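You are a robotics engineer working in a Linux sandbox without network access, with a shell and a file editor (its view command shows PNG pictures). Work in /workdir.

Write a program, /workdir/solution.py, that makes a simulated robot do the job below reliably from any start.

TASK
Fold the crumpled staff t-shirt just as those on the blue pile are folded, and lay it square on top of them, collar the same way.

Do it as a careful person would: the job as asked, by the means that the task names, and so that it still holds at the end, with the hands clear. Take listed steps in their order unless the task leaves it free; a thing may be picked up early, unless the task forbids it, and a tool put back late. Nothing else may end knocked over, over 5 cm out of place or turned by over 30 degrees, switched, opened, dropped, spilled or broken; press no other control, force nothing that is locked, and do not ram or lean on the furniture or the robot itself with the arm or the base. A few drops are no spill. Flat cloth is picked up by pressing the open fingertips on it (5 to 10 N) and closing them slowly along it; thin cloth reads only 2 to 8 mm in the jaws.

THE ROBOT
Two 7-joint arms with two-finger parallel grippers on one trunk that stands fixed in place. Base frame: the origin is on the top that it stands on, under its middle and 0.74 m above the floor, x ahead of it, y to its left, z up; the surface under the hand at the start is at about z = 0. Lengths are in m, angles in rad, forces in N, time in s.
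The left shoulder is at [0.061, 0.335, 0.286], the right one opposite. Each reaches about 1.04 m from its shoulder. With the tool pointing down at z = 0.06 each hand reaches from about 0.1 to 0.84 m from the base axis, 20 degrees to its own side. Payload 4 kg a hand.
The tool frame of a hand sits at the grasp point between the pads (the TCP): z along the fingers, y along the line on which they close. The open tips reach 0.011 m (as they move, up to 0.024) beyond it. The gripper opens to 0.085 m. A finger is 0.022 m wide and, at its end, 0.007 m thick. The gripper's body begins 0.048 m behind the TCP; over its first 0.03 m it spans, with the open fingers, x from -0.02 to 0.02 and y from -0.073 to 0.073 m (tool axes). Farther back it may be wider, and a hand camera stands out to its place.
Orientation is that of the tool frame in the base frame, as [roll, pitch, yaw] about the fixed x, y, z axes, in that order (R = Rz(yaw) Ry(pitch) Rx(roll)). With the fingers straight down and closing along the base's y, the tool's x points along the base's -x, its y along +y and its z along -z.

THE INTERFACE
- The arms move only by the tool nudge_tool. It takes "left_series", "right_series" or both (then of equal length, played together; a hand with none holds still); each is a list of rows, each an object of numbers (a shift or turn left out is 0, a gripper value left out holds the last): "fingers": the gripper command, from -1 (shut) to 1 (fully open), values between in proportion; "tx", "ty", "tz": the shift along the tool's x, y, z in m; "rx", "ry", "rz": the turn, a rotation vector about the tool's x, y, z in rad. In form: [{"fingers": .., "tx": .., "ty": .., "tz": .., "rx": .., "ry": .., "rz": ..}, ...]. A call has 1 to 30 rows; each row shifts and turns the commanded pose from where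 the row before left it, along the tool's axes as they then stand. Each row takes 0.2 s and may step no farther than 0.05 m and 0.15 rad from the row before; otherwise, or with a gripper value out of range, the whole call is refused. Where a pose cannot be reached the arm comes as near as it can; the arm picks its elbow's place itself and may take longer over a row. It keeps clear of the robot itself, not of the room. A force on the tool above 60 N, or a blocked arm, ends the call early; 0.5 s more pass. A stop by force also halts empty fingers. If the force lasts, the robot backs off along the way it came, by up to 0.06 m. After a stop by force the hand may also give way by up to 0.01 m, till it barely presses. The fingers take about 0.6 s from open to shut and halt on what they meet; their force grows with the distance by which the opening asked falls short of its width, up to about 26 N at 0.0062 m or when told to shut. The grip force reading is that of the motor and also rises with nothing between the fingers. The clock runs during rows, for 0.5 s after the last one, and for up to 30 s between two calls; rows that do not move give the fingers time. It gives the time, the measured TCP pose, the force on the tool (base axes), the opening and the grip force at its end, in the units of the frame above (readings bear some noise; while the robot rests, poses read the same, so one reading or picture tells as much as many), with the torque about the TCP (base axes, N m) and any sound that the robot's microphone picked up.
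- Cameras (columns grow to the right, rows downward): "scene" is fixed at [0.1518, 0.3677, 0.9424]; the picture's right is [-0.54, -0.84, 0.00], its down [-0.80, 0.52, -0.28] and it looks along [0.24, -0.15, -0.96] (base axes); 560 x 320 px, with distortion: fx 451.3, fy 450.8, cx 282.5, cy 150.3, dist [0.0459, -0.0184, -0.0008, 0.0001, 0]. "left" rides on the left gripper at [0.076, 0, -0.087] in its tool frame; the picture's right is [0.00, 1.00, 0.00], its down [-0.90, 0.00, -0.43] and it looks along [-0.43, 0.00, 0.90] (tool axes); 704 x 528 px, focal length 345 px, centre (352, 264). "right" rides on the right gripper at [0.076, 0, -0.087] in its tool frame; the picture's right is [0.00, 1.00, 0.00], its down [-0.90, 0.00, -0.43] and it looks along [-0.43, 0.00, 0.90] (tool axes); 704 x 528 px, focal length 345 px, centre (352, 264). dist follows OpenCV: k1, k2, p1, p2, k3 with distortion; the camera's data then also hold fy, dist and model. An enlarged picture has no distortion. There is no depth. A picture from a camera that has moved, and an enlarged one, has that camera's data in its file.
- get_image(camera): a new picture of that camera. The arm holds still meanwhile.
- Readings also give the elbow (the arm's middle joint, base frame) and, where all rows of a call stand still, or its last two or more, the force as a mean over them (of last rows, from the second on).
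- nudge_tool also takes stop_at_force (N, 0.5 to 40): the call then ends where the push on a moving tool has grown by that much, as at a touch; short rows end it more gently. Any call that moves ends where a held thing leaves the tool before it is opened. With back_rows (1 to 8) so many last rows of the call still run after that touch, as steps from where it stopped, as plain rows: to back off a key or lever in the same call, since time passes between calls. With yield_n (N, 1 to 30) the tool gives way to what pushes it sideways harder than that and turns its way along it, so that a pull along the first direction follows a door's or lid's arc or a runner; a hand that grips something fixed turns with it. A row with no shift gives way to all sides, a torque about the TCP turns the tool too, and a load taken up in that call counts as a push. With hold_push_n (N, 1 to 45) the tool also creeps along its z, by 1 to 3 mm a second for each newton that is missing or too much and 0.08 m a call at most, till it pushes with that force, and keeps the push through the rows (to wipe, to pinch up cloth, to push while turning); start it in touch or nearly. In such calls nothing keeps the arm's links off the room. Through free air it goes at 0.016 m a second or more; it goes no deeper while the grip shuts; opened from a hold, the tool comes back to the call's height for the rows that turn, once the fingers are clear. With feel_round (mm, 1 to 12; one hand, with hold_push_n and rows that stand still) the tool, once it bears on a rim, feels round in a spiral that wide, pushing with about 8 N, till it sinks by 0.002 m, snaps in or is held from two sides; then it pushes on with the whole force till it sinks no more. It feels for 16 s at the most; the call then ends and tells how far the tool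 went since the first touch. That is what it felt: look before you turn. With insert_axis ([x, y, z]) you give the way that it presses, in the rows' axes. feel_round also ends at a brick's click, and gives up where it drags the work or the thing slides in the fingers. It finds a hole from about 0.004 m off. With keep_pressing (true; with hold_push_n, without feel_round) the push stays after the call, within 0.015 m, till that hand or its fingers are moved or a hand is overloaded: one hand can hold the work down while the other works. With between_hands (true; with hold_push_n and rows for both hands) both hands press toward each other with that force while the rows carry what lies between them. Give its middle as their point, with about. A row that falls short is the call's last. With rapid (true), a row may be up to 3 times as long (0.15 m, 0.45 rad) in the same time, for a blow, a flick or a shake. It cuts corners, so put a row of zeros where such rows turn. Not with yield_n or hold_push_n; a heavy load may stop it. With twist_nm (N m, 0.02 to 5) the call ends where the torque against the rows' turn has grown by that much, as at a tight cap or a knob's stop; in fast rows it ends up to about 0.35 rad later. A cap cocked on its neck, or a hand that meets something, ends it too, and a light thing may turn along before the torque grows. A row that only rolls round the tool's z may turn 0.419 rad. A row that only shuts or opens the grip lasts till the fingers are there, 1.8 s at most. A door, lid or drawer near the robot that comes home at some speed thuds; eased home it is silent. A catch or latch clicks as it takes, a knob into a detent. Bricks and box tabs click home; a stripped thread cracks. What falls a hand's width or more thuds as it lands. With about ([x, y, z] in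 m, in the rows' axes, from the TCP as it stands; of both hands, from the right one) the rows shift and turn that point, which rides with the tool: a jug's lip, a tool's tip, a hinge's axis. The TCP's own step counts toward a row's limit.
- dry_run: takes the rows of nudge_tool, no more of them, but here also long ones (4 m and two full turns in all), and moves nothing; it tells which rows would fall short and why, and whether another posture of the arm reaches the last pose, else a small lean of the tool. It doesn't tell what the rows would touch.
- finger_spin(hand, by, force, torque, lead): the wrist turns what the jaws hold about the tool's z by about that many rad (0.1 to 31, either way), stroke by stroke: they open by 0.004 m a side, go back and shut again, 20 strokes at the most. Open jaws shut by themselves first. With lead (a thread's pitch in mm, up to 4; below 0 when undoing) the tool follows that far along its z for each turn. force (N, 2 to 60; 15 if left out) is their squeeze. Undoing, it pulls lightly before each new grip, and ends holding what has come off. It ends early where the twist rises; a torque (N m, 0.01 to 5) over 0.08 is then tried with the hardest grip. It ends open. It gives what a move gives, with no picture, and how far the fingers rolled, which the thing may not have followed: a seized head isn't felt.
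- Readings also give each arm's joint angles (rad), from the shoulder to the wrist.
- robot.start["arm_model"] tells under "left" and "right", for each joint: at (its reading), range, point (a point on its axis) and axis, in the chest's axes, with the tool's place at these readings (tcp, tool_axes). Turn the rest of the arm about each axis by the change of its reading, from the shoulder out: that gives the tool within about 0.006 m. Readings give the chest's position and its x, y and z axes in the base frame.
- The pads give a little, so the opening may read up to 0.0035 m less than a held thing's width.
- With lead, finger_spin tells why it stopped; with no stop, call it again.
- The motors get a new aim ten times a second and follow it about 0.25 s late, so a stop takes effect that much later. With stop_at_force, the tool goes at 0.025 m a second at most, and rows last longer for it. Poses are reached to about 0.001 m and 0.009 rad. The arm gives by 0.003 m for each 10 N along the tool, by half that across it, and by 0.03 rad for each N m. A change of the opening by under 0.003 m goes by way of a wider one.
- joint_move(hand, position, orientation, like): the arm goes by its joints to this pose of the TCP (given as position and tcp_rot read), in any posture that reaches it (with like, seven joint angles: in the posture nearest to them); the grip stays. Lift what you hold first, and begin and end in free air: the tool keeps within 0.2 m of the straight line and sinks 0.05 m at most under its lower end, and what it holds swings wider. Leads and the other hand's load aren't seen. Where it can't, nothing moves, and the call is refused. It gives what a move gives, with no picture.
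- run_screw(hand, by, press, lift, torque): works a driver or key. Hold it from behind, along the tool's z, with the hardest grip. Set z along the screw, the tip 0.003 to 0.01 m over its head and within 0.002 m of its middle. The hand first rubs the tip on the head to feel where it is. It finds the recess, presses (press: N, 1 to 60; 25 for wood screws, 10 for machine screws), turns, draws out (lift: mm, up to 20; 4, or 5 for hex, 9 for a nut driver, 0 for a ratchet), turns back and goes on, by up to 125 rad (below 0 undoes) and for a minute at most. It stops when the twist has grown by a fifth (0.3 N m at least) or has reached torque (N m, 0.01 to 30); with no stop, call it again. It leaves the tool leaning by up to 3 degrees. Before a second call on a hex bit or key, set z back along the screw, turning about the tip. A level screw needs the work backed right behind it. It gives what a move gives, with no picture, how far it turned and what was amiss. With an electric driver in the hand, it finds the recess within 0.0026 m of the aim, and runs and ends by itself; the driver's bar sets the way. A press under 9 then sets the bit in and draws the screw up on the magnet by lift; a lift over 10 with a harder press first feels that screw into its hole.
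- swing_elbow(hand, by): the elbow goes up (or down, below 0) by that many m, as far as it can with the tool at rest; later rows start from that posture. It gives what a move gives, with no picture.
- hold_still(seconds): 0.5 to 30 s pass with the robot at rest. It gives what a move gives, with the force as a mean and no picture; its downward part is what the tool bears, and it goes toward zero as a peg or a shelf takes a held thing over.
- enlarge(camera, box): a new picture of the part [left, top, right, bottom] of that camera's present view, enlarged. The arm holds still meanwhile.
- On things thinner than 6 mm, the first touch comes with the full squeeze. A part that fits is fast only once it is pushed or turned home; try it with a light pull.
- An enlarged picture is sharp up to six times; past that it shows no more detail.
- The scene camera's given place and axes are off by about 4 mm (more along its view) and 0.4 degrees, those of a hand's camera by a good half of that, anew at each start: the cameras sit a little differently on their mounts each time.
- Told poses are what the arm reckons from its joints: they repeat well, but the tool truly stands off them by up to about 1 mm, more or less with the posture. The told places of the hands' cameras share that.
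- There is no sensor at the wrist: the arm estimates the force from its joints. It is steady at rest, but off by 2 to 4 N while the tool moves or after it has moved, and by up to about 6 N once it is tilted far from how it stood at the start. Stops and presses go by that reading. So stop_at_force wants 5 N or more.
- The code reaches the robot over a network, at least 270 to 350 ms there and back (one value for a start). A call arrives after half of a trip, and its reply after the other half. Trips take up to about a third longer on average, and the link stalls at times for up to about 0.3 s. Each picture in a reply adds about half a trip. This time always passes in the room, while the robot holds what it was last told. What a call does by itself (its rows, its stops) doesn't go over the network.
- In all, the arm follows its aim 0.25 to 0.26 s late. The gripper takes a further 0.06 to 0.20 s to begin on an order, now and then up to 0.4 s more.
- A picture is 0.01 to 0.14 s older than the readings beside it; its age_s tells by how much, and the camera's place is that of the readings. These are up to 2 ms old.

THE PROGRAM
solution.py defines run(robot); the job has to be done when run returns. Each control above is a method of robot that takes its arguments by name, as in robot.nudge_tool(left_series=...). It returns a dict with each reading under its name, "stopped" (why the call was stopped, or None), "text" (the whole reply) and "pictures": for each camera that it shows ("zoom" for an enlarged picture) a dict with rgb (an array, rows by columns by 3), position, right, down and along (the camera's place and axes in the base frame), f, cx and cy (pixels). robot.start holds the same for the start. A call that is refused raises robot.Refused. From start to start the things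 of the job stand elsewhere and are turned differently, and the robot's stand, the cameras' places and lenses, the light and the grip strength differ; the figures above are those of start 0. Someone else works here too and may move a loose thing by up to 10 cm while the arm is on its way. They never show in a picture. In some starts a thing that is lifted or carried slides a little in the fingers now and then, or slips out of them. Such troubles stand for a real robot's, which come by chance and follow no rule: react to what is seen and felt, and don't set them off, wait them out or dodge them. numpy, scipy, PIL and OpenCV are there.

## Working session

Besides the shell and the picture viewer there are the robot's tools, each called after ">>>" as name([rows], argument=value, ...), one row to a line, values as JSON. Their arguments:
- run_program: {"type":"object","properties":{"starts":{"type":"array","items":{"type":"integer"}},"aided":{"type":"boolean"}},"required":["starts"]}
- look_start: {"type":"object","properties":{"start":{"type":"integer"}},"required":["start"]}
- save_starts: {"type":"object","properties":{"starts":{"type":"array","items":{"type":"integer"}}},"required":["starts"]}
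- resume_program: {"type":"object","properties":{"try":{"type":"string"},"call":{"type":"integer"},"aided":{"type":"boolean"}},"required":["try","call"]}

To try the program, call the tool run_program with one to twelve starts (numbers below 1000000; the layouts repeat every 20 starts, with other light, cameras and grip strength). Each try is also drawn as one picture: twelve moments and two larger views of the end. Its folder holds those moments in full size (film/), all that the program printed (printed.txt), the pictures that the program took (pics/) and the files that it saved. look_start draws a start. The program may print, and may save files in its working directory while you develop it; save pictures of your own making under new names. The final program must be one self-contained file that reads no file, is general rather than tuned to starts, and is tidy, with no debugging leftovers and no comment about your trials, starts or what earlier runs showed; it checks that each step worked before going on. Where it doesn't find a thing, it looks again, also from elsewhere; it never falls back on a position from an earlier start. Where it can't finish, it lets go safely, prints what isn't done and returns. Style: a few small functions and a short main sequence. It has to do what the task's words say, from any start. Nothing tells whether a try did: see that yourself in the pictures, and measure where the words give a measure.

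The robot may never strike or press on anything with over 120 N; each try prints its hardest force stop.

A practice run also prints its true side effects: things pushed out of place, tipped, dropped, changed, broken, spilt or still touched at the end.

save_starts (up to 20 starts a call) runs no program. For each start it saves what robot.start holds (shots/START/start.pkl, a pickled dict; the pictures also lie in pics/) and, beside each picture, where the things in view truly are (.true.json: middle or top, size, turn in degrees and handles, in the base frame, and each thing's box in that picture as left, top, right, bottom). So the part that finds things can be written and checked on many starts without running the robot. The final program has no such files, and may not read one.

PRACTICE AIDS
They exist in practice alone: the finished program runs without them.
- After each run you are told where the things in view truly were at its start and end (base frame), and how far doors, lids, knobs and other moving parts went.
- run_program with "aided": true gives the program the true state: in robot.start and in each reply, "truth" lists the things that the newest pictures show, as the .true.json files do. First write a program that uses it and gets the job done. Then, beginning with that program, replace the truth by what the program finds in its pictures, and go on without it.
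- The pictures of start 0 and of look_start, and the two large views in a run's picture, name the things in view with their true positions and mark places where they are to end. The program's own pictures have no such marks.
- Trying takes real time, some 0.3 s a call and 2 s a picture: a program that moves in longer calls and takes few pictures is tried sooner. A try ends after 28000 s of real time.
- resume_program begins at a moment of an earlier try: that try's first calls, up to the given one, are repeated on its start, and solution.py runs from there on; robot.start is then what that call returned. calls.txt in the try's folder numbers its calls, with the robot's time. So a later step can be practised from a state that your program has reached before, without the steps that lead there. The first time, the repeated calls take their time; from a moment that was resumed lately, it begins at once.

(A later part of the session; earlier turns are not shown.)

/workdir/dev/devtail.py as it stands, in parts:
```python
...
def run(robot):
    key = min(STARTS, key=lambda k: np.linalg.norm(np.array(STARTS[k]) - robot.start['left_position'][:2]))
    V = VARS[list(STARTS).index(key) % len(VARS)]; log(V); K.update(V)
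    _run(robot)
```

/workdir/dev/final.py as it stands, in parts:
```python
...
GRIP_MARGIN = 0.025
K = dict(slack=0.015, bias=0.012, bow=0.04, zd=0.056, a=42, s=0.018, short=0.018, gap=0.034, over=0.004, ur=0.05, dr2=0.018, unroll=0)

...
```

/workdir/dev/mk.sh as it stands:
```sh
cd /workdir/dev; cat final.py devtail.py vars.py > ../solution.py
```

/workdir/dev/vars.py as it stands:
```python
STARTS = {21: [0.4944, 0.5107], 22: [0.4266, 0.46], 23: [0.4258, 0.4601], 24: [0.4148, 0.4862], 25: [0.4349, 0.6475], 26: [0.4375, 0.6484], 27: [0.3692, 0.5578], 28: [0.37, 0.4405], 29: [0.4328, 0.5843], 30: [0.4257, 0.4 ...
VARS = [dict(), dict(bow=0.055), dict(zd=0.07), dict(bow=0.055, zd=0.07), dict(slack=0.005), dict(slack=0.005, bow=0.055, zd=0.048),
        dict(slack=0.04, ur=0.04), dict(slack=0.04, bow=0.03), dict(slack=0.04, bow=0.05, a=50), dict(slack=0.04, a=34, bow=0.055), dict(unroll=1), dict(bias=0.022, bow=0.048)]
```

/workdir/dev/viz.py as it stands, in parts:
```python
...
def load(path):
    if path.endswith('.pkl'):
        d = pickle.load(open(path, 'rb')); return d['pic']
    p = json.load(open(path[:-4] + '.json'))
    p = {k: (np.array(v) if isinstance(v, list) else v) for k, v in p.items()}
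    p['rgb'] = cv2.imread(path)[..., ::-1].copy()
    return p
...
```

```bash
cd /workdir/dev; grep "^  \[" /tmp/mock/log.txt | awk '{print NR-1, $0}' | sed 's/F \[0, 0, 0\]//g' | cut -c1-230; grep -E "^s3|near\]" -A1 ../runs/013_start2/log.txt | head -20; grep -A2 "\[laid\]" ../runs/014_start2/log.txt;  grep -A2 "\[v2\]" ../runs/014_start2/log.txt
```

```text
0   [__init__/<module>] real 0 t 0.0 | l [0.3667, 0.5083, 0.3573] F [0.0, 0.0, 0.0] o 0.0851 q [-0.0, 0.1, 0.6, 1.6, -0.1, 1.5, -2.5] | r [0.3753, 0.0359, 0.2923] F [0.0, 0.0, 0.0] o 0.0851 q [0.9, 0.4, 0.0, 1.4, -0.0, 1.4, 2.3] 
1   [repose/survey_pile] real 0 t 3 | r [0.46, -0.08, 0.3]  o 0.085 q [0.6, 0.4, 0.0, 1.4, -0.0, 1.4, 0.1] 
2   [repose/survey_pile] real 0 t 6 | l [0.48, 0.44, 0.4399]  o 0.085 q [-0.3, 0.3, -0.0, 1.1, -0.0, 1.7, 0.3] 
3   [look/survey_pile] real 0 t 7.2 | l [0.48, 0.44, 0.4399]  o 0.085 q [-0.3, 0.3, -0.0, 1.1, -0.0, 1.7, 0.3] 
4   [look/survey_pile] real 0 t 11.2 | l [0.3008, 0.7384, 0.39]  o 0.085 q [-0.7, 0.3, 0.4, 1.3, 0.0, 1.4, -0.5] 
5   [look/survey_pile] real 0 t 13.3 | l [0.2007, 0.7385, 0.39]  o 0.085 q [-0.8, 0.1, 0.5, 1.5, 0.0, 1.3, -0.3] 
6   [repose/bring_round] real 1 t 16.9 | l [0.48, 0.44, 0.44]  o 0.085 q [-0.3, 0.3, 0.0, 1.1, -0.0, 1.7, 0.3] 
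7   [look/bring_round] real 1 t 18.1 | l [0.48, 0.44, 0.44]  o 0.085 q [-0.3, 0.3, 0.0, 1.1, -0.0, 1.7, 0.3] 
8   [pinch/bring_round] real 1 t 20.9 | l [0.5394, 0.4495, 0.1324]  o 0.0425 q [-0.3, 0.5, -0.0, 1.9, -0.1, 0.5, 0.4] 
9   [pinch/bring_round] real 1 t 22.8 | l [0.5394, 0.4495, 0.0324]  o 0.0425 q [-0.4, 0.7, -0.1, 2.0, -0.2, 0.2, 0.4] 
10   [pinch/bring_round] real 1 t 24.9 | l [0.5394, 0.4495, 0.0324]  o 0.004 q [-0.4, 0.7, -0.1, 2.0, -0.2, 0.2, 0.4] 
11   [bring_round/<module>] real 1 t 28.7 | l [0.5499, 0.03, 0.0341]  o 0.004 q [0.4, 0.8, -0.1, 1.6, 0.0, 0.6, 0.3] 
12   [bring_round/<module>] real 1 t 29.8 | l [0.5499, 0.03, 0.0341]  o 0.034 q [0.4, 0.8, -0.1, 1.6, 0.0, 0.6, 0.3] 
13   [look/turn_over] real 1 t 33.2 | l [0.4801, 0.32, 0.46]  o 0.085 q [0.1, 0.2, 0.2, 1.1, -0.0, 1.8, 0.0] 
14   [pinch/turn_over] real 1 t 36.2 | l [0.5149, 0.3486, 0.1305]  o 0.0425 q [0.1, 0.6, 0.2, 1.8, -0.1, 0.9, -0.2] | r [0.544, 0.0215, 0.1312]  o 0.0425 q [0.8, 0.8, 0.3, 1.2, -0.1, 1.1, -1.0] 
15   [pinch/turn_over] real 2 t 38.1 | l [0.5149, 0.3485, 0.0305]  o 0.0425 q [0.1, 0.7, 0.2, 1.8, -0.2, 0.6, -0.2] | r [0.544, 0.0215, 0.0312]  o 0.0425 q [0.8, 1.0, 0.2, 1.3, -0.2, 0.9, -1.0] 
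16   [pinch/turn_over] real 2 t 40.2 | l [0.5149, 0.3485, 0.0305]  o 0.004 q [0.1, 0.7, 0.2, 1.8, -0.2, 0.6, -0.2] | r [0.544, 0.0215, 0.0312]  o 0.004 q [0.8, 1.0, 0.2, 1.3, -0.2, 0.9, -1.0] 
17   [turn_over/<module>] real 2 t 45.6 | l [0.3702, 0.583, 0.7]  o 0.004 q [-0.2, -0.0, 0.5, 0.7, 0.1, 1.8, -0.1] | r [0.5801, 0.35, 0.715]  o 0.004 q [1.1, 0.6, 0.2, 0.6, 0.6, 0.4, -0.6] 
18   [turn_over/<module>] real 2 t 52.1 | l [0.2707, 0.1515, 0.04]  o 0.004 q [1.1, 0.8, -0.2, 2.0, 0.6, 1.0, -3.0] | r [0.572, 0.065, 0.05]  o 0.004 q [0.2, 1.1, -0.0, 1.8, 1.2, -1.0, -0.2] 
19   [turn_over/<module>] real 2 t 54.5 | l [0.2614, 0.1229, 0.14]  o 0.038250000000000006 q [0.6, 0.3, -0.4, 2.2, 0.4, 0.7, -2.1] | r [0.5627, 0.0365, 0.15]  o 0.038250000000000006 q [0.5, 0.6, 0.0, 1.8, 1.8, -0.4, -1.3] 
20   [look/fold_sides] real 2 t 57.6 | l [0.48, 0.32, 0.4599]  o 0.085 q [-0.0, 0.2, -0.0, 1.1, 0.0, 1.8, -0.0] | r [0.46, -0.08, 0.3]  o 0.038250000000000006 q [1.0, 0.4, 0.7, 1.4, 2.8, -1.4, -2.8] 
21   [repose/unroll_collar] real 2 t 61.1 | r [0.46, -0.08, 0.3]  o 0.038250000000000006 q [0.6, 0.4, 0.0, 1.4, -0.0, 1.4, 0.1] 
22   [pinch/unroll_collar] real 2 t 63.1 | r [0.3756, 0.1005, 0.1305]  o 0.0425 q [0.8, 0.7, -0.2, 1.4, 0.1, 1.0, 0.2] 
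23   [pinch/unroll_collar] real 2 t 65.1 | r [0.3757, 0.1005, 0.0305]  o 0.0425 q [0.9, 0.8, -0.1, 1.5, 0.1, 0.8, 0.2] 
24   [pinch/unroll_collar] real 2 t 67.1 | r [0.3757, 0.1005, 0.0305]  o 0.004 q [0.9, 0.8, -0.1, 1.5, 0.1, 0.8, 0.2] 
25   [unroll_collar/fold_sides] real 2 t 70.0 | r [0.3808, 0.13, 0.035]  o 0.004 q [0.9, 0.9, -0.1, 1.4, 0.1, 0.8, 0.2] 
26   [unroll_collar/fold_sides] real 2 t 71.2 | r [0.3808, 0.13, 0.065]  o 0.025500000000000002 q [0.9, 0.8, -0.1, 1.4, 0.1, 0.9, 0.2] 
27   [look/fold_sides] real 2 t 73.9 | l [0.48, 0.32, 0.4599]  o 0.085 q [-0.0, 0.2, -0.0, 1.1, 0.0, 1.8, -0.0] | r [0.46, -0.08, 0.3]  o 0.025500000000000002 q [0.6, 0.4, 0.0, 1.4, -0.0, 1.4, 0.1] 
28   [repose/fold_sides] real 3 t 77.4 | r [0.46, -0.08, 0.3]  o 0.025500000000000002 q [0.6, 0.4, 0.0, 1.4, -0.0, 1.4, 0.1] 
29   [pinch/fold_sides] real 3 t 80.0 | l [0.3941, 0.5022, 0.1305]  o 0.0425 q [-0.3, 0.4, 0.2, 2.0, -0.1, 0.7, -0.6] | r [0.3264, 0.0862, 0.1305]  o 0.0425 q [0.9, 0.6, -0.2, 1.6, 0.2, 0.9, 0.3] 
30   [pinch/fold_sides] real 3 t 82.0 | l [0.3941, 0.5022, 0.0305]  o 0.0425 q [-0.4, 0.6, 0.2, 2.1, -0.2, 0.4, -0.5] | r [0.3263, 0.0863, 0.0305]  o 0.0425 q [0.9, 0.8, -0.2, 1.7, 0.2, 0.7, 0.2] 
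31   [pinch/fold_sides] real 3 t 84.0 | l [0.3941, 0.5022, 0.0305]  o 0.004 q [-0.4, 0.6, 0.2, 2.1, -0.2, 0.4, -0.5] | r [0.3263, 0.0863, 0.0305]  o 0.004 q [0.9, 0.8, -0.2, 1.7, 0.2, 0.7, 0.2] 
32   [fold_sides/<module>] real 3 t 87.9 | l [0.42, 0.65, 0.57]  o 0.004 q [-0.7, 0.2, 0.5, 0.9, -0.6, 1.7, -0.6] | r [0.42, 0.02, 0.57]  o 0.004 q [0.6, -0.0, -0.2, 1.3, 0.1, 1.1, 0.8] 
33   [fold_sides/<module>] real 3 t 93.5 | l [0.332, 0.65, 0.065]  o 0.004 q [-1.1, 0.6, 0.1, 2.2, -1.2, 0.5, 0.7] | r [0.32, 0.0199, 0.045]  o 0.004 q [1.4, 0.7, 0.3, 2.1, 0.8, 0.3, -0.4] 
34   [fold_sides/<module>] real 3 t 94.8 | l [0.312, 0.65, 0.095]  o 0.025500000000000002 q [-1.1, 0.5, 0.2, 2.2, -1.0, 0.6, 0.6] | r [0.3, 0.0199, 0.075]  o 0.025500000000000002 q [1.4, 0.6, 0.2, 2.1, 0.8, 0.4, -0.4] 
35   [look/<module>] real 3 t 97.6 | l [0.1892, 0.7449, 0.39]  o 0.085 q [-0.8, 0.1, 0.5, 1.5, -0.0, 1.3, -0.3] | r [0.46, -0.08, 0.3]  o 0.025500000000000002 q [0.7, 0.4, 0.2, 1.4, -0.1, 1.4, 0.1] 
36   [look/fold_onto_pile] real 3 t 101.6 | l [0.4799, 0.32, 0.46]  o 0.085 q [-0.1, 0.2, -0.2, 1.1, 0.0, 1.8, -0.1] 
37   [repose/fold_onto_pile] real 3 t 105.1 | r [0.46, -0.08, 0.3]  o 0.025500000000000002 q [0.6, 0.4, 0.0, 1.4, -0.0, 1.4, 0.1] 
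38   [repose/fold_onto_pile] real 3 t 108.1 | l [0.48, 0.4, 0.35]  o 0.085 q [-0.2, 0.2, -0.0, 1.6, -0.0, 1.2, 0.2] 
39   [pinch/fold_onto_pile] real 3 t 111.1 | l [0.5553, 0.3512, 0.1365]  o 0.0425 q [-0.1, 0.4, -0.0, 2.0, -0.0, 0.4, 0.1] | r [0.3265, 0.3506, 0.1359]  o 0.0425 q [1.2, 1.1, 0.0, 0.6, 0.1, 1.3, -0.7] 
40   [pinch/fold_onto_pile] real 4 t 113.1 | l [0.5552, 0.3513, 0.0365]  o 0.0425 q [-0.1, 0.7, -0.0, 2.0, -0.0, 0.1, 0.1] | r [0.3265, 0.3507, 0.036]  o 0.0425 q [1.3, 1.2, 0.0, 0.7, 0.1, 1.1, -0.8] 
41   [pinch/fold_onto_pile] real 4 t 115.1 | l [0.5552, 0.3513, 0.0365]  o 0.004 q [-0.1, 0.7, -0.0, 2.0, -0.0, 0.1, 0.1] | r [0.3265, 0.3507, 0.036]  o 0.004 q [1.3, 1.2, 0.0, 0.7, 0.1, 1.1, -0.8] 
42   [fold_onto_pile/<module>] real 4 t 118.4 | l [0.5573, 0.1012, 0.225]  o 0.004 q [0.4, 0.4, -0.0, 1.7, -0.1, 0.6, -0.4] | r [0.3274, 0.1012, 0.225]  o 0.004 q [0.9, 0.4, -0.1, 1.7, -0.1, 0.8, -0.7] 
43   [fold_onto_pile/<module>] real 4 t 122.4 | l [0.5573, 0.55, 0.0849]  o 0.004 q [-0.7, 0.6, -0.2, 1.9, -0.3, 0.3, 0.8] | r [0.3274, 0.55, 0.085]  o 0.004 q [1.2, 1.3, -0.0, 0.7, -0.1, 0.3, -0.9] 
44   [fold_onto_pile/<module>] real 4 t 125.5 | l [0.3959, 0.7038, 0.085]  o 0.004 q [-0.7, 0.6, 0.2, 1.9, -0.3, 0.5, 0.4] | r [0.225, 0.55, 0.085]  o 0.004 q [1.2, 1.2, -0.4, 0.8, 0.1, 0.3, -0.5] 
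45   [fold_onto_pile/<module>] real 4 t 130.5 | r [0.46, -0.08, 0.3]  o 0.085 q [0.4, 0.4, -0.3, 1.4, 0.1, 1.4, -0.0] 
46   [fold_onto_pile/<module>] real 4 t 135.6 | l [0.0312, 0.9077, 0.0954]  o 0.004 q [-1.6, 0.7, -0.1, 2.2, -0.4, -0.6, 0.5] 
47   [fold_onto_pile/<module>] real 4 t 137.8 | l [0.1032, 0.801, 0.2193]  o 0.085 q [-0.7, 0.4, 1.0, 1.8, -0.5, 0.8, 0.4] 
48   [look/square_up] real 4 t 139.9 | l [0.1892, 0.7439, 0.39]  o 0.085 q [-0.3, 0.2, 1.2, 1.5, -0.2, 1.4, -0.1] 
49   [pinch/square_up] real 5 t 142.4 | l [0.0773, 0.6861, 0.1768]  o 0.0425 q [-0.4, 0.3, 1.1, 2.2, -0.2, 0.6, 0.1] 
50   [pinch/square_up] real 5 t 144.4 | l [0.0773, 0.686, 0.0769]  o 0.0425 q [-0.8, 0.5, 0.7, 2.3, -0.5, 0.3, 0.3] 
51   [pinch/square_up] real 5 t 146.4 | l [0.0773, 0.686, 0.0769]  o 0.004 q [-0.8, 0.5, 0.7, 2.3, -0.5, 0.3, 0.3] 
52   [square_up/<module>] real 5 t 148.7 | l [0.0371, 0.6819, 0.0889]  o 0.004 q [-0.9, 0.5, 0.7, 2.3, -0.4, 0.3, 0.4] 
53   [square_up/<module>] real 5 t 149.9 | l [0.0371, 0.6819, 0.1289]  o 0.025500000000000002 q [-0.7, 0.4, 0.9, 2.3, -0.3, 0.4, 0.3] 
54   [look/square_up] real 5 t 152.4 | l [0.1891, 0.744, 0.39]  o 0.085 q [-0.3, 0.2, 1.2, 1.5, -0.2, 1.4, -0.1] 
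[near] real 34 t 16.4
    l [0.5404, 0.4493, 0.0321] F [-0.7, -0.8, -0.8] open 0.042 0.0 q [-0.37, 0.7, -0.09, 1.97, -0.13, 0.21, 0.45]
--
[near] real 448 t 36.4
    l [0.5076, 0.3682, 0.0308] F [-1.5, -0.5, -0.5] open 0.0424 0.1 q [0.02, 0.72, 0.16, 1.85, -0.18, 0.59, -0.17]
--
s3 [0.35971631 0.03924701] [0.38755272 0.03203773] [0.32546919 0.08464687] 80.1639676019295 [0.30709247 0.54949615] [0.39304154 0.50344546] 68.72584344461798
[near] real 1046 t 68.5
    l [0.3925, 0.5047, 0.0316] F [0.0, 0.4, 0.4] open 0.0424 0.1 q [-0.26, 0.64, 0.31, 2.1, -0.41, 0.47, -0.31]
--
[near] real 1372 t 102.4
    l [0.556, 0.3576, 0.0371] F [0.4, 0.3, 0.3] open 0.042 0.0 q [-0.11, 0.68, -0.05, 2.04, 0.11, 0.08, -0.04]
--
[near] real 2048 t 141.3
    l [0.0752, 0.6851, 0.0761] F [-0.4, 0.4, 2.8] open 0.0428 0.1 q [-1.02, 0.47, 0.43, 2.3, 0.09, 0.27, -0.26]
[laid] real 773 t 56.5
    l [0.2646, 0.1538, 0.0399] F [1.1, 2.0, 1.3] open 0.0036 41.3 q [1.29, 0.81, 0.15, 2.04, 0.41, 0.9, -2.8]
    r [0.5724, 0.0659, 0.0503] F [-0.5, 1.8, 3.8] open 0.0027 41.1 q [0.2, 1.09, -0.12, 1.79, 1.16, -0.92, -0.22]
[v2] real 808 t 63.7
    l [0.481, 0.3176, 0.4597] F [-0.4, -0.5, 0.0] open 0.0853 0.0 q [0.16, 0.24, 0.19, 1.1, -0.05, 1.76, 0.02]
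    r [0.4607, -0.0793, 0.3006] F [-1.8, 1.3, 1.0] open 0.0389 0.0 q [1.15, 0.52, 0.99, 1.39, 2.72, -1.46, -2.71]
```

```bash
cd /workdir/dev; cat > mkvars.py <<'E'
import pickle,sys
S={}
for s in map(int,sys.argv[1].split(',')):
    st=pickle.load(open(f'/workdir/shots/{s}/start.pkl','rb')); S[s]=list(st['left_position'])+list(st['right_position'])
open('vars.py','w').write(f'STARTS = {S}\nVARS = {sys.argv[2]}\n')
E
sed -i "s/np.array(STARTS\[k\]) - robot.start\['left_position'\]\[:2\]/np.array(STARTS[k]) - np.r_[robot.start['left_position'], robot.start['right_position']]/" devtail.py
sed -i 's/s=0.018, short/s=0.012, short/' final.py
python3 mkvars.py 21,22,23,24,25,26,27,28,29,30,31,32 "[dict(), dict(bow=0.055), dict(zd=0.07), dict(bow=0.055, zd=0.07), dict(slack=0.005), dict(slack=0.005, bow=0.055, zd=0.05), dict(slack=0.04, ur=0.04), dict(slack=0.04, bow=0.03), dict(slack=0.04, bow=0.05, a=50), dict(slack=0.04, a=34, bow=0.055), dict(unroll=1), dict(bias=0.022, bow=0.048)]"; sh mk.sh; python3 mock.py 22 23 24 26 29 30 32; head -1 /tmp/mock/log.txt
```

```text
=== start 22
   WARN call 25 {'left j7': -3.02}
   WARN call 26 {'left j7': -3.0}
sim time 137
=== start 23
   WARN call 25 {'left j7': -3.02}
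   WARN call 26 {'left j7': -3.0}
sim time 137
=== start 24
   WARN call 25 {'left j7': -3.02}
   WARN call 26 {'left j7': -3.01}
sim time 137
=== start 26
sim time 137
=== start 29
   WARN call 51 {'left cam wally': 0.009}
sim time 137
=== start 30
sim time 136
=== start 32
   WARN call 25 {'left j7': -3.0}
sim time 137
{'bias': 0.022, 'bow': 0.048}
```

>>> run_program(starts=[21,22,23,24,25,26,27,28,29,30,31,32])

```text
start 21: the program ran to its end; ended at 246 s after 79 calls; force stops 0; side effects: none; picture: runs/016_start21/film.png
truly, at the start (base frame, m): crumpled staff t-shirt middle [0.264, 0.473, 0.021], its own corners (two of the hem, then the upper outer ends) [[0.158, 0.571, 0.002], [0.144, 0.439, 0.001], [0.151, 0.586, 0.025], [0.352, 0.479, 0.027]], the middle of its top edge [0.474, 0.565, 0.002], 27% lying open
truly, at the end (base frame, m): crumpled staff t-shirt middle [0.179, 0.77, 0.046], its own corners (two of the hem, then the upper outer ends) [[0.297, 0.853, 0.042], [0.245, 0.713, 0.048], [0.215, 0.616, 0.049], [0.226, 0.794, 0.052]], the middle of its top edge [0.372, 0.844, 0.051], 33% lying open; folded staff t-shirt middle [0.196, 0.804, 0.029], turned -91.0 degrees

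start 22: the program ran to its end; ended at 219 s after 70 calls; force stops 0; side effects: none; picture: runs/016_start22/film.png
truly, at the start (base frame, m): crumpled staff t-shirt middle [0.243, 0.455, 0.021], its own corners (two of the hem, then the upper outer ends) [[0.15, 0.565, 0.002], [0.12, 0.436, 0.001], [0.145, 0.581, 0.025], [0.331, 0.449, 0.027]], the middle of its top edge [0.462, 0.52, 0.002], 27% lying open
truly, at the end (base frame, m): crumpled staff t-shirt middle [0.183, 0.783, 0.053], its own corners (two of the hem, then the upper outer ends) [[0.305, 0.832, 0.053], [0.31, 0.703, 0.047], [0.244, 0.808, 0.049], [0.268, 0.747, 0.045]], the middle of its top edge [0.352, 0.759, 0.041], 29% lying open; folded staff t-shirt middle [0.195, 0.802, 0.029], turned -89.0 degrees; folded staff t-shirt middle [0.201, 0.794, 0.009], turned -91.0 degrees

start 23: the program ran to its end; ended at 186 s after 66 calls; force stops 0; side effects: none; picture: runs/016_start23/film.png
truly, at the start (base frame, m): crumpled staff t-shirt middle [0.255, 0.477, 0.021], its own corners (two of the hem, then the upper outer ends) [[0.152, 0.579, 0.002], [0.134, 0.447, 0.001], [0.146, 0.594, 0.025], [0.343, 0.48, 0.027]], the middle of its top edge [0.467, 0.563, 0.002], 26% lying open
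truly, at the end (base frame, m): crumpled staff t-shirt middle [0.436, 0.616, 0.04], its own corners (two of the hem, then the upper outer ends) [[0.462, 0.713, 0.002], [0.41, 0.672, 0.076], [0.423, 0.674, 0.001], [0.515, 0.542, 0.019]], the middle of its top edge [0.366, 0.479, 0.009], 13% lying open
Not done: the shirt does not lie neatly folded on the pile (fold sides: the fingers caught no cloth).

start 24: the program ran to its end; ended at 190 s after 62 calls; force stops 0; side effects: none; picture: runs/016_start24/film.png
truly, at the start (base frame, m): crumpled staff t-shirt middle [0.251, 0.463, 0.021], its own corners (two of the hem, then the upper outer ends) [[0.157, 0.573, 0.002], [0.128, 0.443, 0.001], [0.152, 0.588, 0.025], [0.339, 0.459, 0.027]], the middle of its top edge [0.469, 0.531, 0.002], 27% lying open
truly, at the end (base frame, m): crumpled staff t-shirt middle [0.187, 0.778, 0.05], its own corners (two of the hem, then the upper outer ends) [[0.294, 0.873, 0.048], [0.316, 0.736, 0.053], [0.273, 0.806, 0.054], [0.244, 0.777, 0.044]], the middle of its top edge [0.366, 0.745, 0.041], 31% lying open; folded staff t-shirt middle [0.195, 0.802, 0.029], turned -89.0 degrees; folded staff t-shirt middle [0.201, 0.794, 0.009], turned -92.0 degrees

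start 25: the program ran to its end; ended at 209 s after 62 calls; force stops 0; side effects: none; picture: runs/016_start25/film.png
truly, at the start (base frame, m): crumpled staff t-shirt middle [0.285, 0.465, 0.021], its own corners (two of the hem, then the upper outer ends) [[0.192, 0.576, 0.002], [0.162, 0.446, 0.001], [0.187, 0.591, 0.025], [0.373, 0.459, 0.027]], the middle of its top edge [0.504, 0.529, 0.002], 27% lying open; folded staff t-shirt middle [0.195, 0.802, 0.029], turned -89.0 degrees; folded staff t-shirt middle [0.201, 0.794, 0.009], turned -91.0 degrees
truly, at the end (base frame, m): crumpled staff t-shirt middle [0.191, 0.786, 0.05], its own corners (two of the hem, then the upper outer ends) [[0.304, 0.856, 0.051], [0.323, 0.702, 0.044], [0.262, 0.831, 0.049], [0.254, 0.777, 0.044]], the middle of its top edge [0.37, 0.779, 0.041], 30% lying open; folded staff t-shirt middle [0.195, 0.802, 0.029], turned -89.0 degrees; folded staff t-shirt middle [0.201, 0.794, 0.009], turned -91.0 degrees

start 26: the program crashed; ended at 199 s after 59 calls; force stops 0; side effects: staff tee is still touched; picture: runs/016_start26/film.png
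truly, at the start (base frame, m): crumpled staff t-shirt middle [0.237, 0.468, 0.021], its own corners (two of the hem, then the upper outer ends) [[0.136, 0.572, 0.002], [0.116, 0.44, 0.001], [0.13, 0.587, 0.025], [0.325, 0.469, 0.027]], the middle of its top edge [0.451, 0.549, 0.002], 27% lying open; folded staff t-shirt middle [0.195, 0.802, 0.029], turned -89.0 degrees; folded staff t-shirt middle [0.201, 0.794, 0.009], turned -91.0 degrees
truly, at the end (base frame, m): crumpled staff t-shirt middle [0.181, 0.744, 0.052], its own corners (two of the hem, then the upper outer ends) [[0.287, 0.787, 0.058], [0.296, 0.664, 0.034], [0.223, 0.773, 0.059], [0.215, 0.708, 0.051]], the middle of its top edge [0.365, 0.699, 0.04], 26% lying open; folded staff t-shirt middle [0.2, 0.795, 0.009], turned -91.0 degrees; folded staff t-shirt middle [0.193, 0.803, 0.029], turned -88.0 degrees
ile "solution.py", line 617, in square_up
    pinch(arms, pile.top + 0.006, left=(on_pile(pile, near + 0.028, side + 0.028), pose, way(pile.heading + 45)))
    ~~~~~^^^^^^^^^^^^^^^^^^^^^^^^^^^^^^^^^^^^^^^^^^^^^^^^^^^^^^^^^^^^^^^^^^^^^^^^^^^^^^^^^^^^^^^^^^^^^^^^^^^^^^^^
  File "solution.py", line 362, in pinch
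    arms.play({hand: [arms.off(hand, 0, fingers) for fingers in (0, 0, 0, -1 / 3, -2 / 3, -1)] for hand in grips}, hold_push_n=7)
    ~~~~~~~~~^^^^^^^^^^^^^^^^^^^^^^^^^^^^^^^^^^^^^^^^^^^^^^^^^^^^^^^^^^^^^^^^^^^^^^^^^^^^^^^^^^^^^^^^^^^^^^^^^^^^^^^^^^^^^^^^^^^^
  File "solution.py", line 291, in play
    self.note(self.robot.nudge_tool(**series, **options), steps)
              ~~~~~~~~~~~~~~~~~~~~~^^^^^^^^^^^^^^^^^^^^^
           ~~~~~~~~~~~~^^
Refused: the controller broke the call off; the robot may have moved

During handling of the above exception, another exception occurred:

Traceback (most recent call last):
  File "solution.py", line 675, in run
    _run(robot)
    ~~~~^^^^^^^
  File "solution.py", line 644, in run
    persist(arms, square_up, pile)
    ~~~~~~~^^^^^^^^^^^^^^^^^^^^^^^
  File "solution.py", line 631, in persist
    let_go(arms)
    ~~~~~~^^^^^^
  File "solution.py", line 374, in let_go
    arms.move(**{hand: [arms.off(hand, 0, -0.4), arms.off(hand, 0, -0.4), arms.off(hand, [0, 0, max(0, 0.2 - arms.place[hand][2])])] for hand in BOTH})
    ~~~~~~~~~^^^^^^^^^^^^^^^^^^^^^^^^^^^^^^^^^^^^^^^^^^^^^^^^^^^^^^^^^^^^^^^^^^^^^^^^^^^^^^^^^^^^^^^^^^^^^^^^^^^^^^^^^^^^^^^^^^^^^^^^^^^^^^^^^^^^^^^^^^
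  File "solution.py", line 305, in move
    self.play({hand: steps[hand][1:] for hand in routes})
    ~~~~~~~~~^^^^^^^^^^^^^^^^^^^^^^^^^^^^^^^^^^^^^^^^^^^^
  File "solution.py", line 291, in play
    self.note(self.robot.nudge_tool(**series, **options), steps)
              ~~~~~~~~~~~~~~~~~~~~~^^^^^^^^^^^^^^^^^^^^^
Refused: the controller broke the call off; the robot may have moved

start 27: the program ran to its end; ended at 254 s after 86 calls; force stops 0; side effects: none; picture: runs/016_start27/film.png
truly, at the start (base frame, m): crumpled staff t-shirt middle [0.231, 0.472, 0.021], its own corners (two of the hem, then the upper outer ends) [[0.129, 0.575, 0.002], [0.11, 0.443, 0.001], [0.123, 0.589, 0.025], [0.319, 0.473, 0.027]], the middle of its top edge [0.444, 0.554, 0.002], 27% lying open; folded staff t-shirt middle [0.195, 0.802, 0.029], turned -89.0 degrees; folded staff t-shirt middle [0.201, 0.794, 0.009], turned -91.0 degrees
truly, at the end (base frame, m): crumpled staff t-shirt middle [0.164, 0.746, 0.042], its own corners (two of the hem, then the upper outer ends) [[0.329, 0.84, 0.051], [0.261, 0.699, 0.048], [0.276, 0.644, 0.032], [0.231, 0.785, 0.048]], the middle of its top edge [0.335, 0.772, 0.065], 31% lying open; folded staff t-shirt middle [0.198, 0.805, 0.029], turned -92.0 degrees; folded staff t-shirt middle [0.202, 0.795, 0.009], turned -93.0 degrees

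start 28: the program ran to its end; ended at 262 s after 82 calls; force stops 0; side effects: none; picture: runs/016_start28/film.png
truly, at the start (base frame, m): crumpled staff t-shirt middle [0.289, 0.446, 0.021], its own corners (two of the hem, then the upper outer ends) [[0.204, 0.563, 0.002], [0.166, 0.435, 0.001], [0.2, 0.578, 0.025], [0.377, 0.435, 0.027]], the middle of its top edge [0.513, 0.497, 0.002], 27% lying open
truly, at the end (base frame, m): crumpled staff t-shirt middle [0.183, 0.777, 0.051], its own corners (two of the hem, then the upper outer ends) [[0.352, 0.825, 0.041], [0.308, 0.834, 0.047], [0.372, 0.782, 0.041], [0.189, 0.871, 0.051]], the middle of its top edge [0.35, 0.784, 0.049], 28% lying open; folded staff t-shirt middle [0.194, 0.803, 0.029], turned -88.0 degrees; folded staff t-shirt middle [0.201, 0.795, 0.009], turned -91.0 degrees

start 29: the program ran to its end; ended at 183 s after 66 calls; force stops 0; side effects: none; picture: runs/016_start29/film.png
truly, at the start (base frame, m): crumpled staff t-shirt middle [0.3, 0.448, 0.021], its own corners (two of the hem, then the upper outer ends) [[0.204, 0.557, 0.002], [0.177, 0.426, 0.001], [0.199, 0.572, 0.025], [0.388, 0.444, 0.027]], the middle of its top edge [0.517, 0.518, 0.002], 26% lying open; folded staff t-shirt middle [0.195, 0.802, 0.029], turned -89.0 degrees; folded staff t-shirt middle [0.201, 0.794, 0.009], turned -91.0 degrees
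truly, at the end (base frame, m): crumpled staff t-shirt middle [0.408, 0.071, 0.038], its own corners (two of the hem, then the upper outer ends) [[0.369, 0.216, 0.002], [0.34, 0.142, 0.002], [0.36, 0.075, 0.038], [0.477, -0.055, 0.002]], the middle of its top edge [0.445, 0.033, 0.081], 16% lying open
Not done: the shirt does not lie neatly folded on the pile (fold sides: the hem is not in view).

start 30: the program ran to its end; ended at 243 s after 79 calls; force stops 0; side effects: none; picture: runs/016_start30/film.png
truly, at the start (base frame, m): crumpled staff t-shirt middle [0.279, 0.462, 0.021], its own corners (two of the hem, then the upper outer ends) [[0.176, 0.563, 0.002], [0.158, 0.432, 0.001], [0.169, 0.578, 0.025], [0.367, 0.465, 0.027]], the middle of its top edge [0.491, 0.548, 0.002], 27% lying open
truly, at the end (base frame, m): crumpled staff t-shirt middle [0.185, 0.784, 0.05], its own corners (two of the hem, then the upper outer ends) [[0.342, 0.874, 0.046], [0.264, 0.712, 0.047], [0.289, 0.705, 0.044], [0.262, 0.778, 0.044]], the middle of its top edge [0.37, 0.842, 0.043], 31% lying open; folded staff t-shirt middle [0.193, 0.803, 0.029], turned -88.0 degrees; folded staff t-shirt middle [0.201, 0.794, 0.009], turned -91.0 degrees

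start 31: the program ran to its end; ended at 241 s after 79 calls; force stops 0; side effects: none; picture: runs/016_start31/film.png
truly, at the start (base frame, m): crumpled staff t-shirt middle [0.265, 0.445, 0.021], its own corners (two of the hem, then the upper outer ends) [[0.173, 0.557, 0.002], [0.141, 0.428, 0.001], [0.168, 0.572, 0.025], [0.353, 0.439, 0.027]], the middle of its top edge [0.485, 0.508, 0.002], 26% lying open
truly, at the end (base frame, m): crumpled staff t-shirt middle [0.17, 0.775, 0.044], its own corners (two of the hem, then the upper outer ends) [[0.309, 0.871, 0.045], [0.271, 0.734, 0.047], [0.266, 0.65, 0.015], [0.225, 0.778, 0.052]], the middle of its top edge [0.367, 0.804, 0.048], 34% lying open; folded staff t-shirt middle [0.195, 0.802, 0.029], turned -89.0 degrees; folded staff t-shirt middle [0.201, 0.794, 0.009], turned -91.0 degrees

start 32: the program ran to its end; ended at 229 s after 77 calls; force stops 0; side effects: none; picture: runs/016_start32/film.png
truly, at the start (base frame, m): crumpled staff t-shirt middle [0.269, 0.48, 0.021], its own corners (two of the hem, then the upper outer ends) [[0.168, 0.584, 0.002], [0.148, 0.453, 0.001], [0.162, 0.599, 0.025], [0.357, 0.481, 0.027]], the middle of its top edge [0.483, 0.561, 0.002], 27% lying open
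truly, at the end (base frame, m): crumpled staff t-shirt middle [0.183, 0.761, 0.051], its own corners (two of the hem, then the upper outer ends) [[0.322, 0.836, 0.043], [0.284, 0.671, 0.054], [0.239, 0.777, 0.051], [0.253, 0.73, 0.045]], the middle of its top edge [0.369, 0.758, 0.05], 29% lying open; folded staff t-shirt middle [0.195, 0.802, 0.029], turned -89.0 degrees; folded staff t-shirt middle [0.201, 0.794, 0.009], turned -91.0 degrees
```

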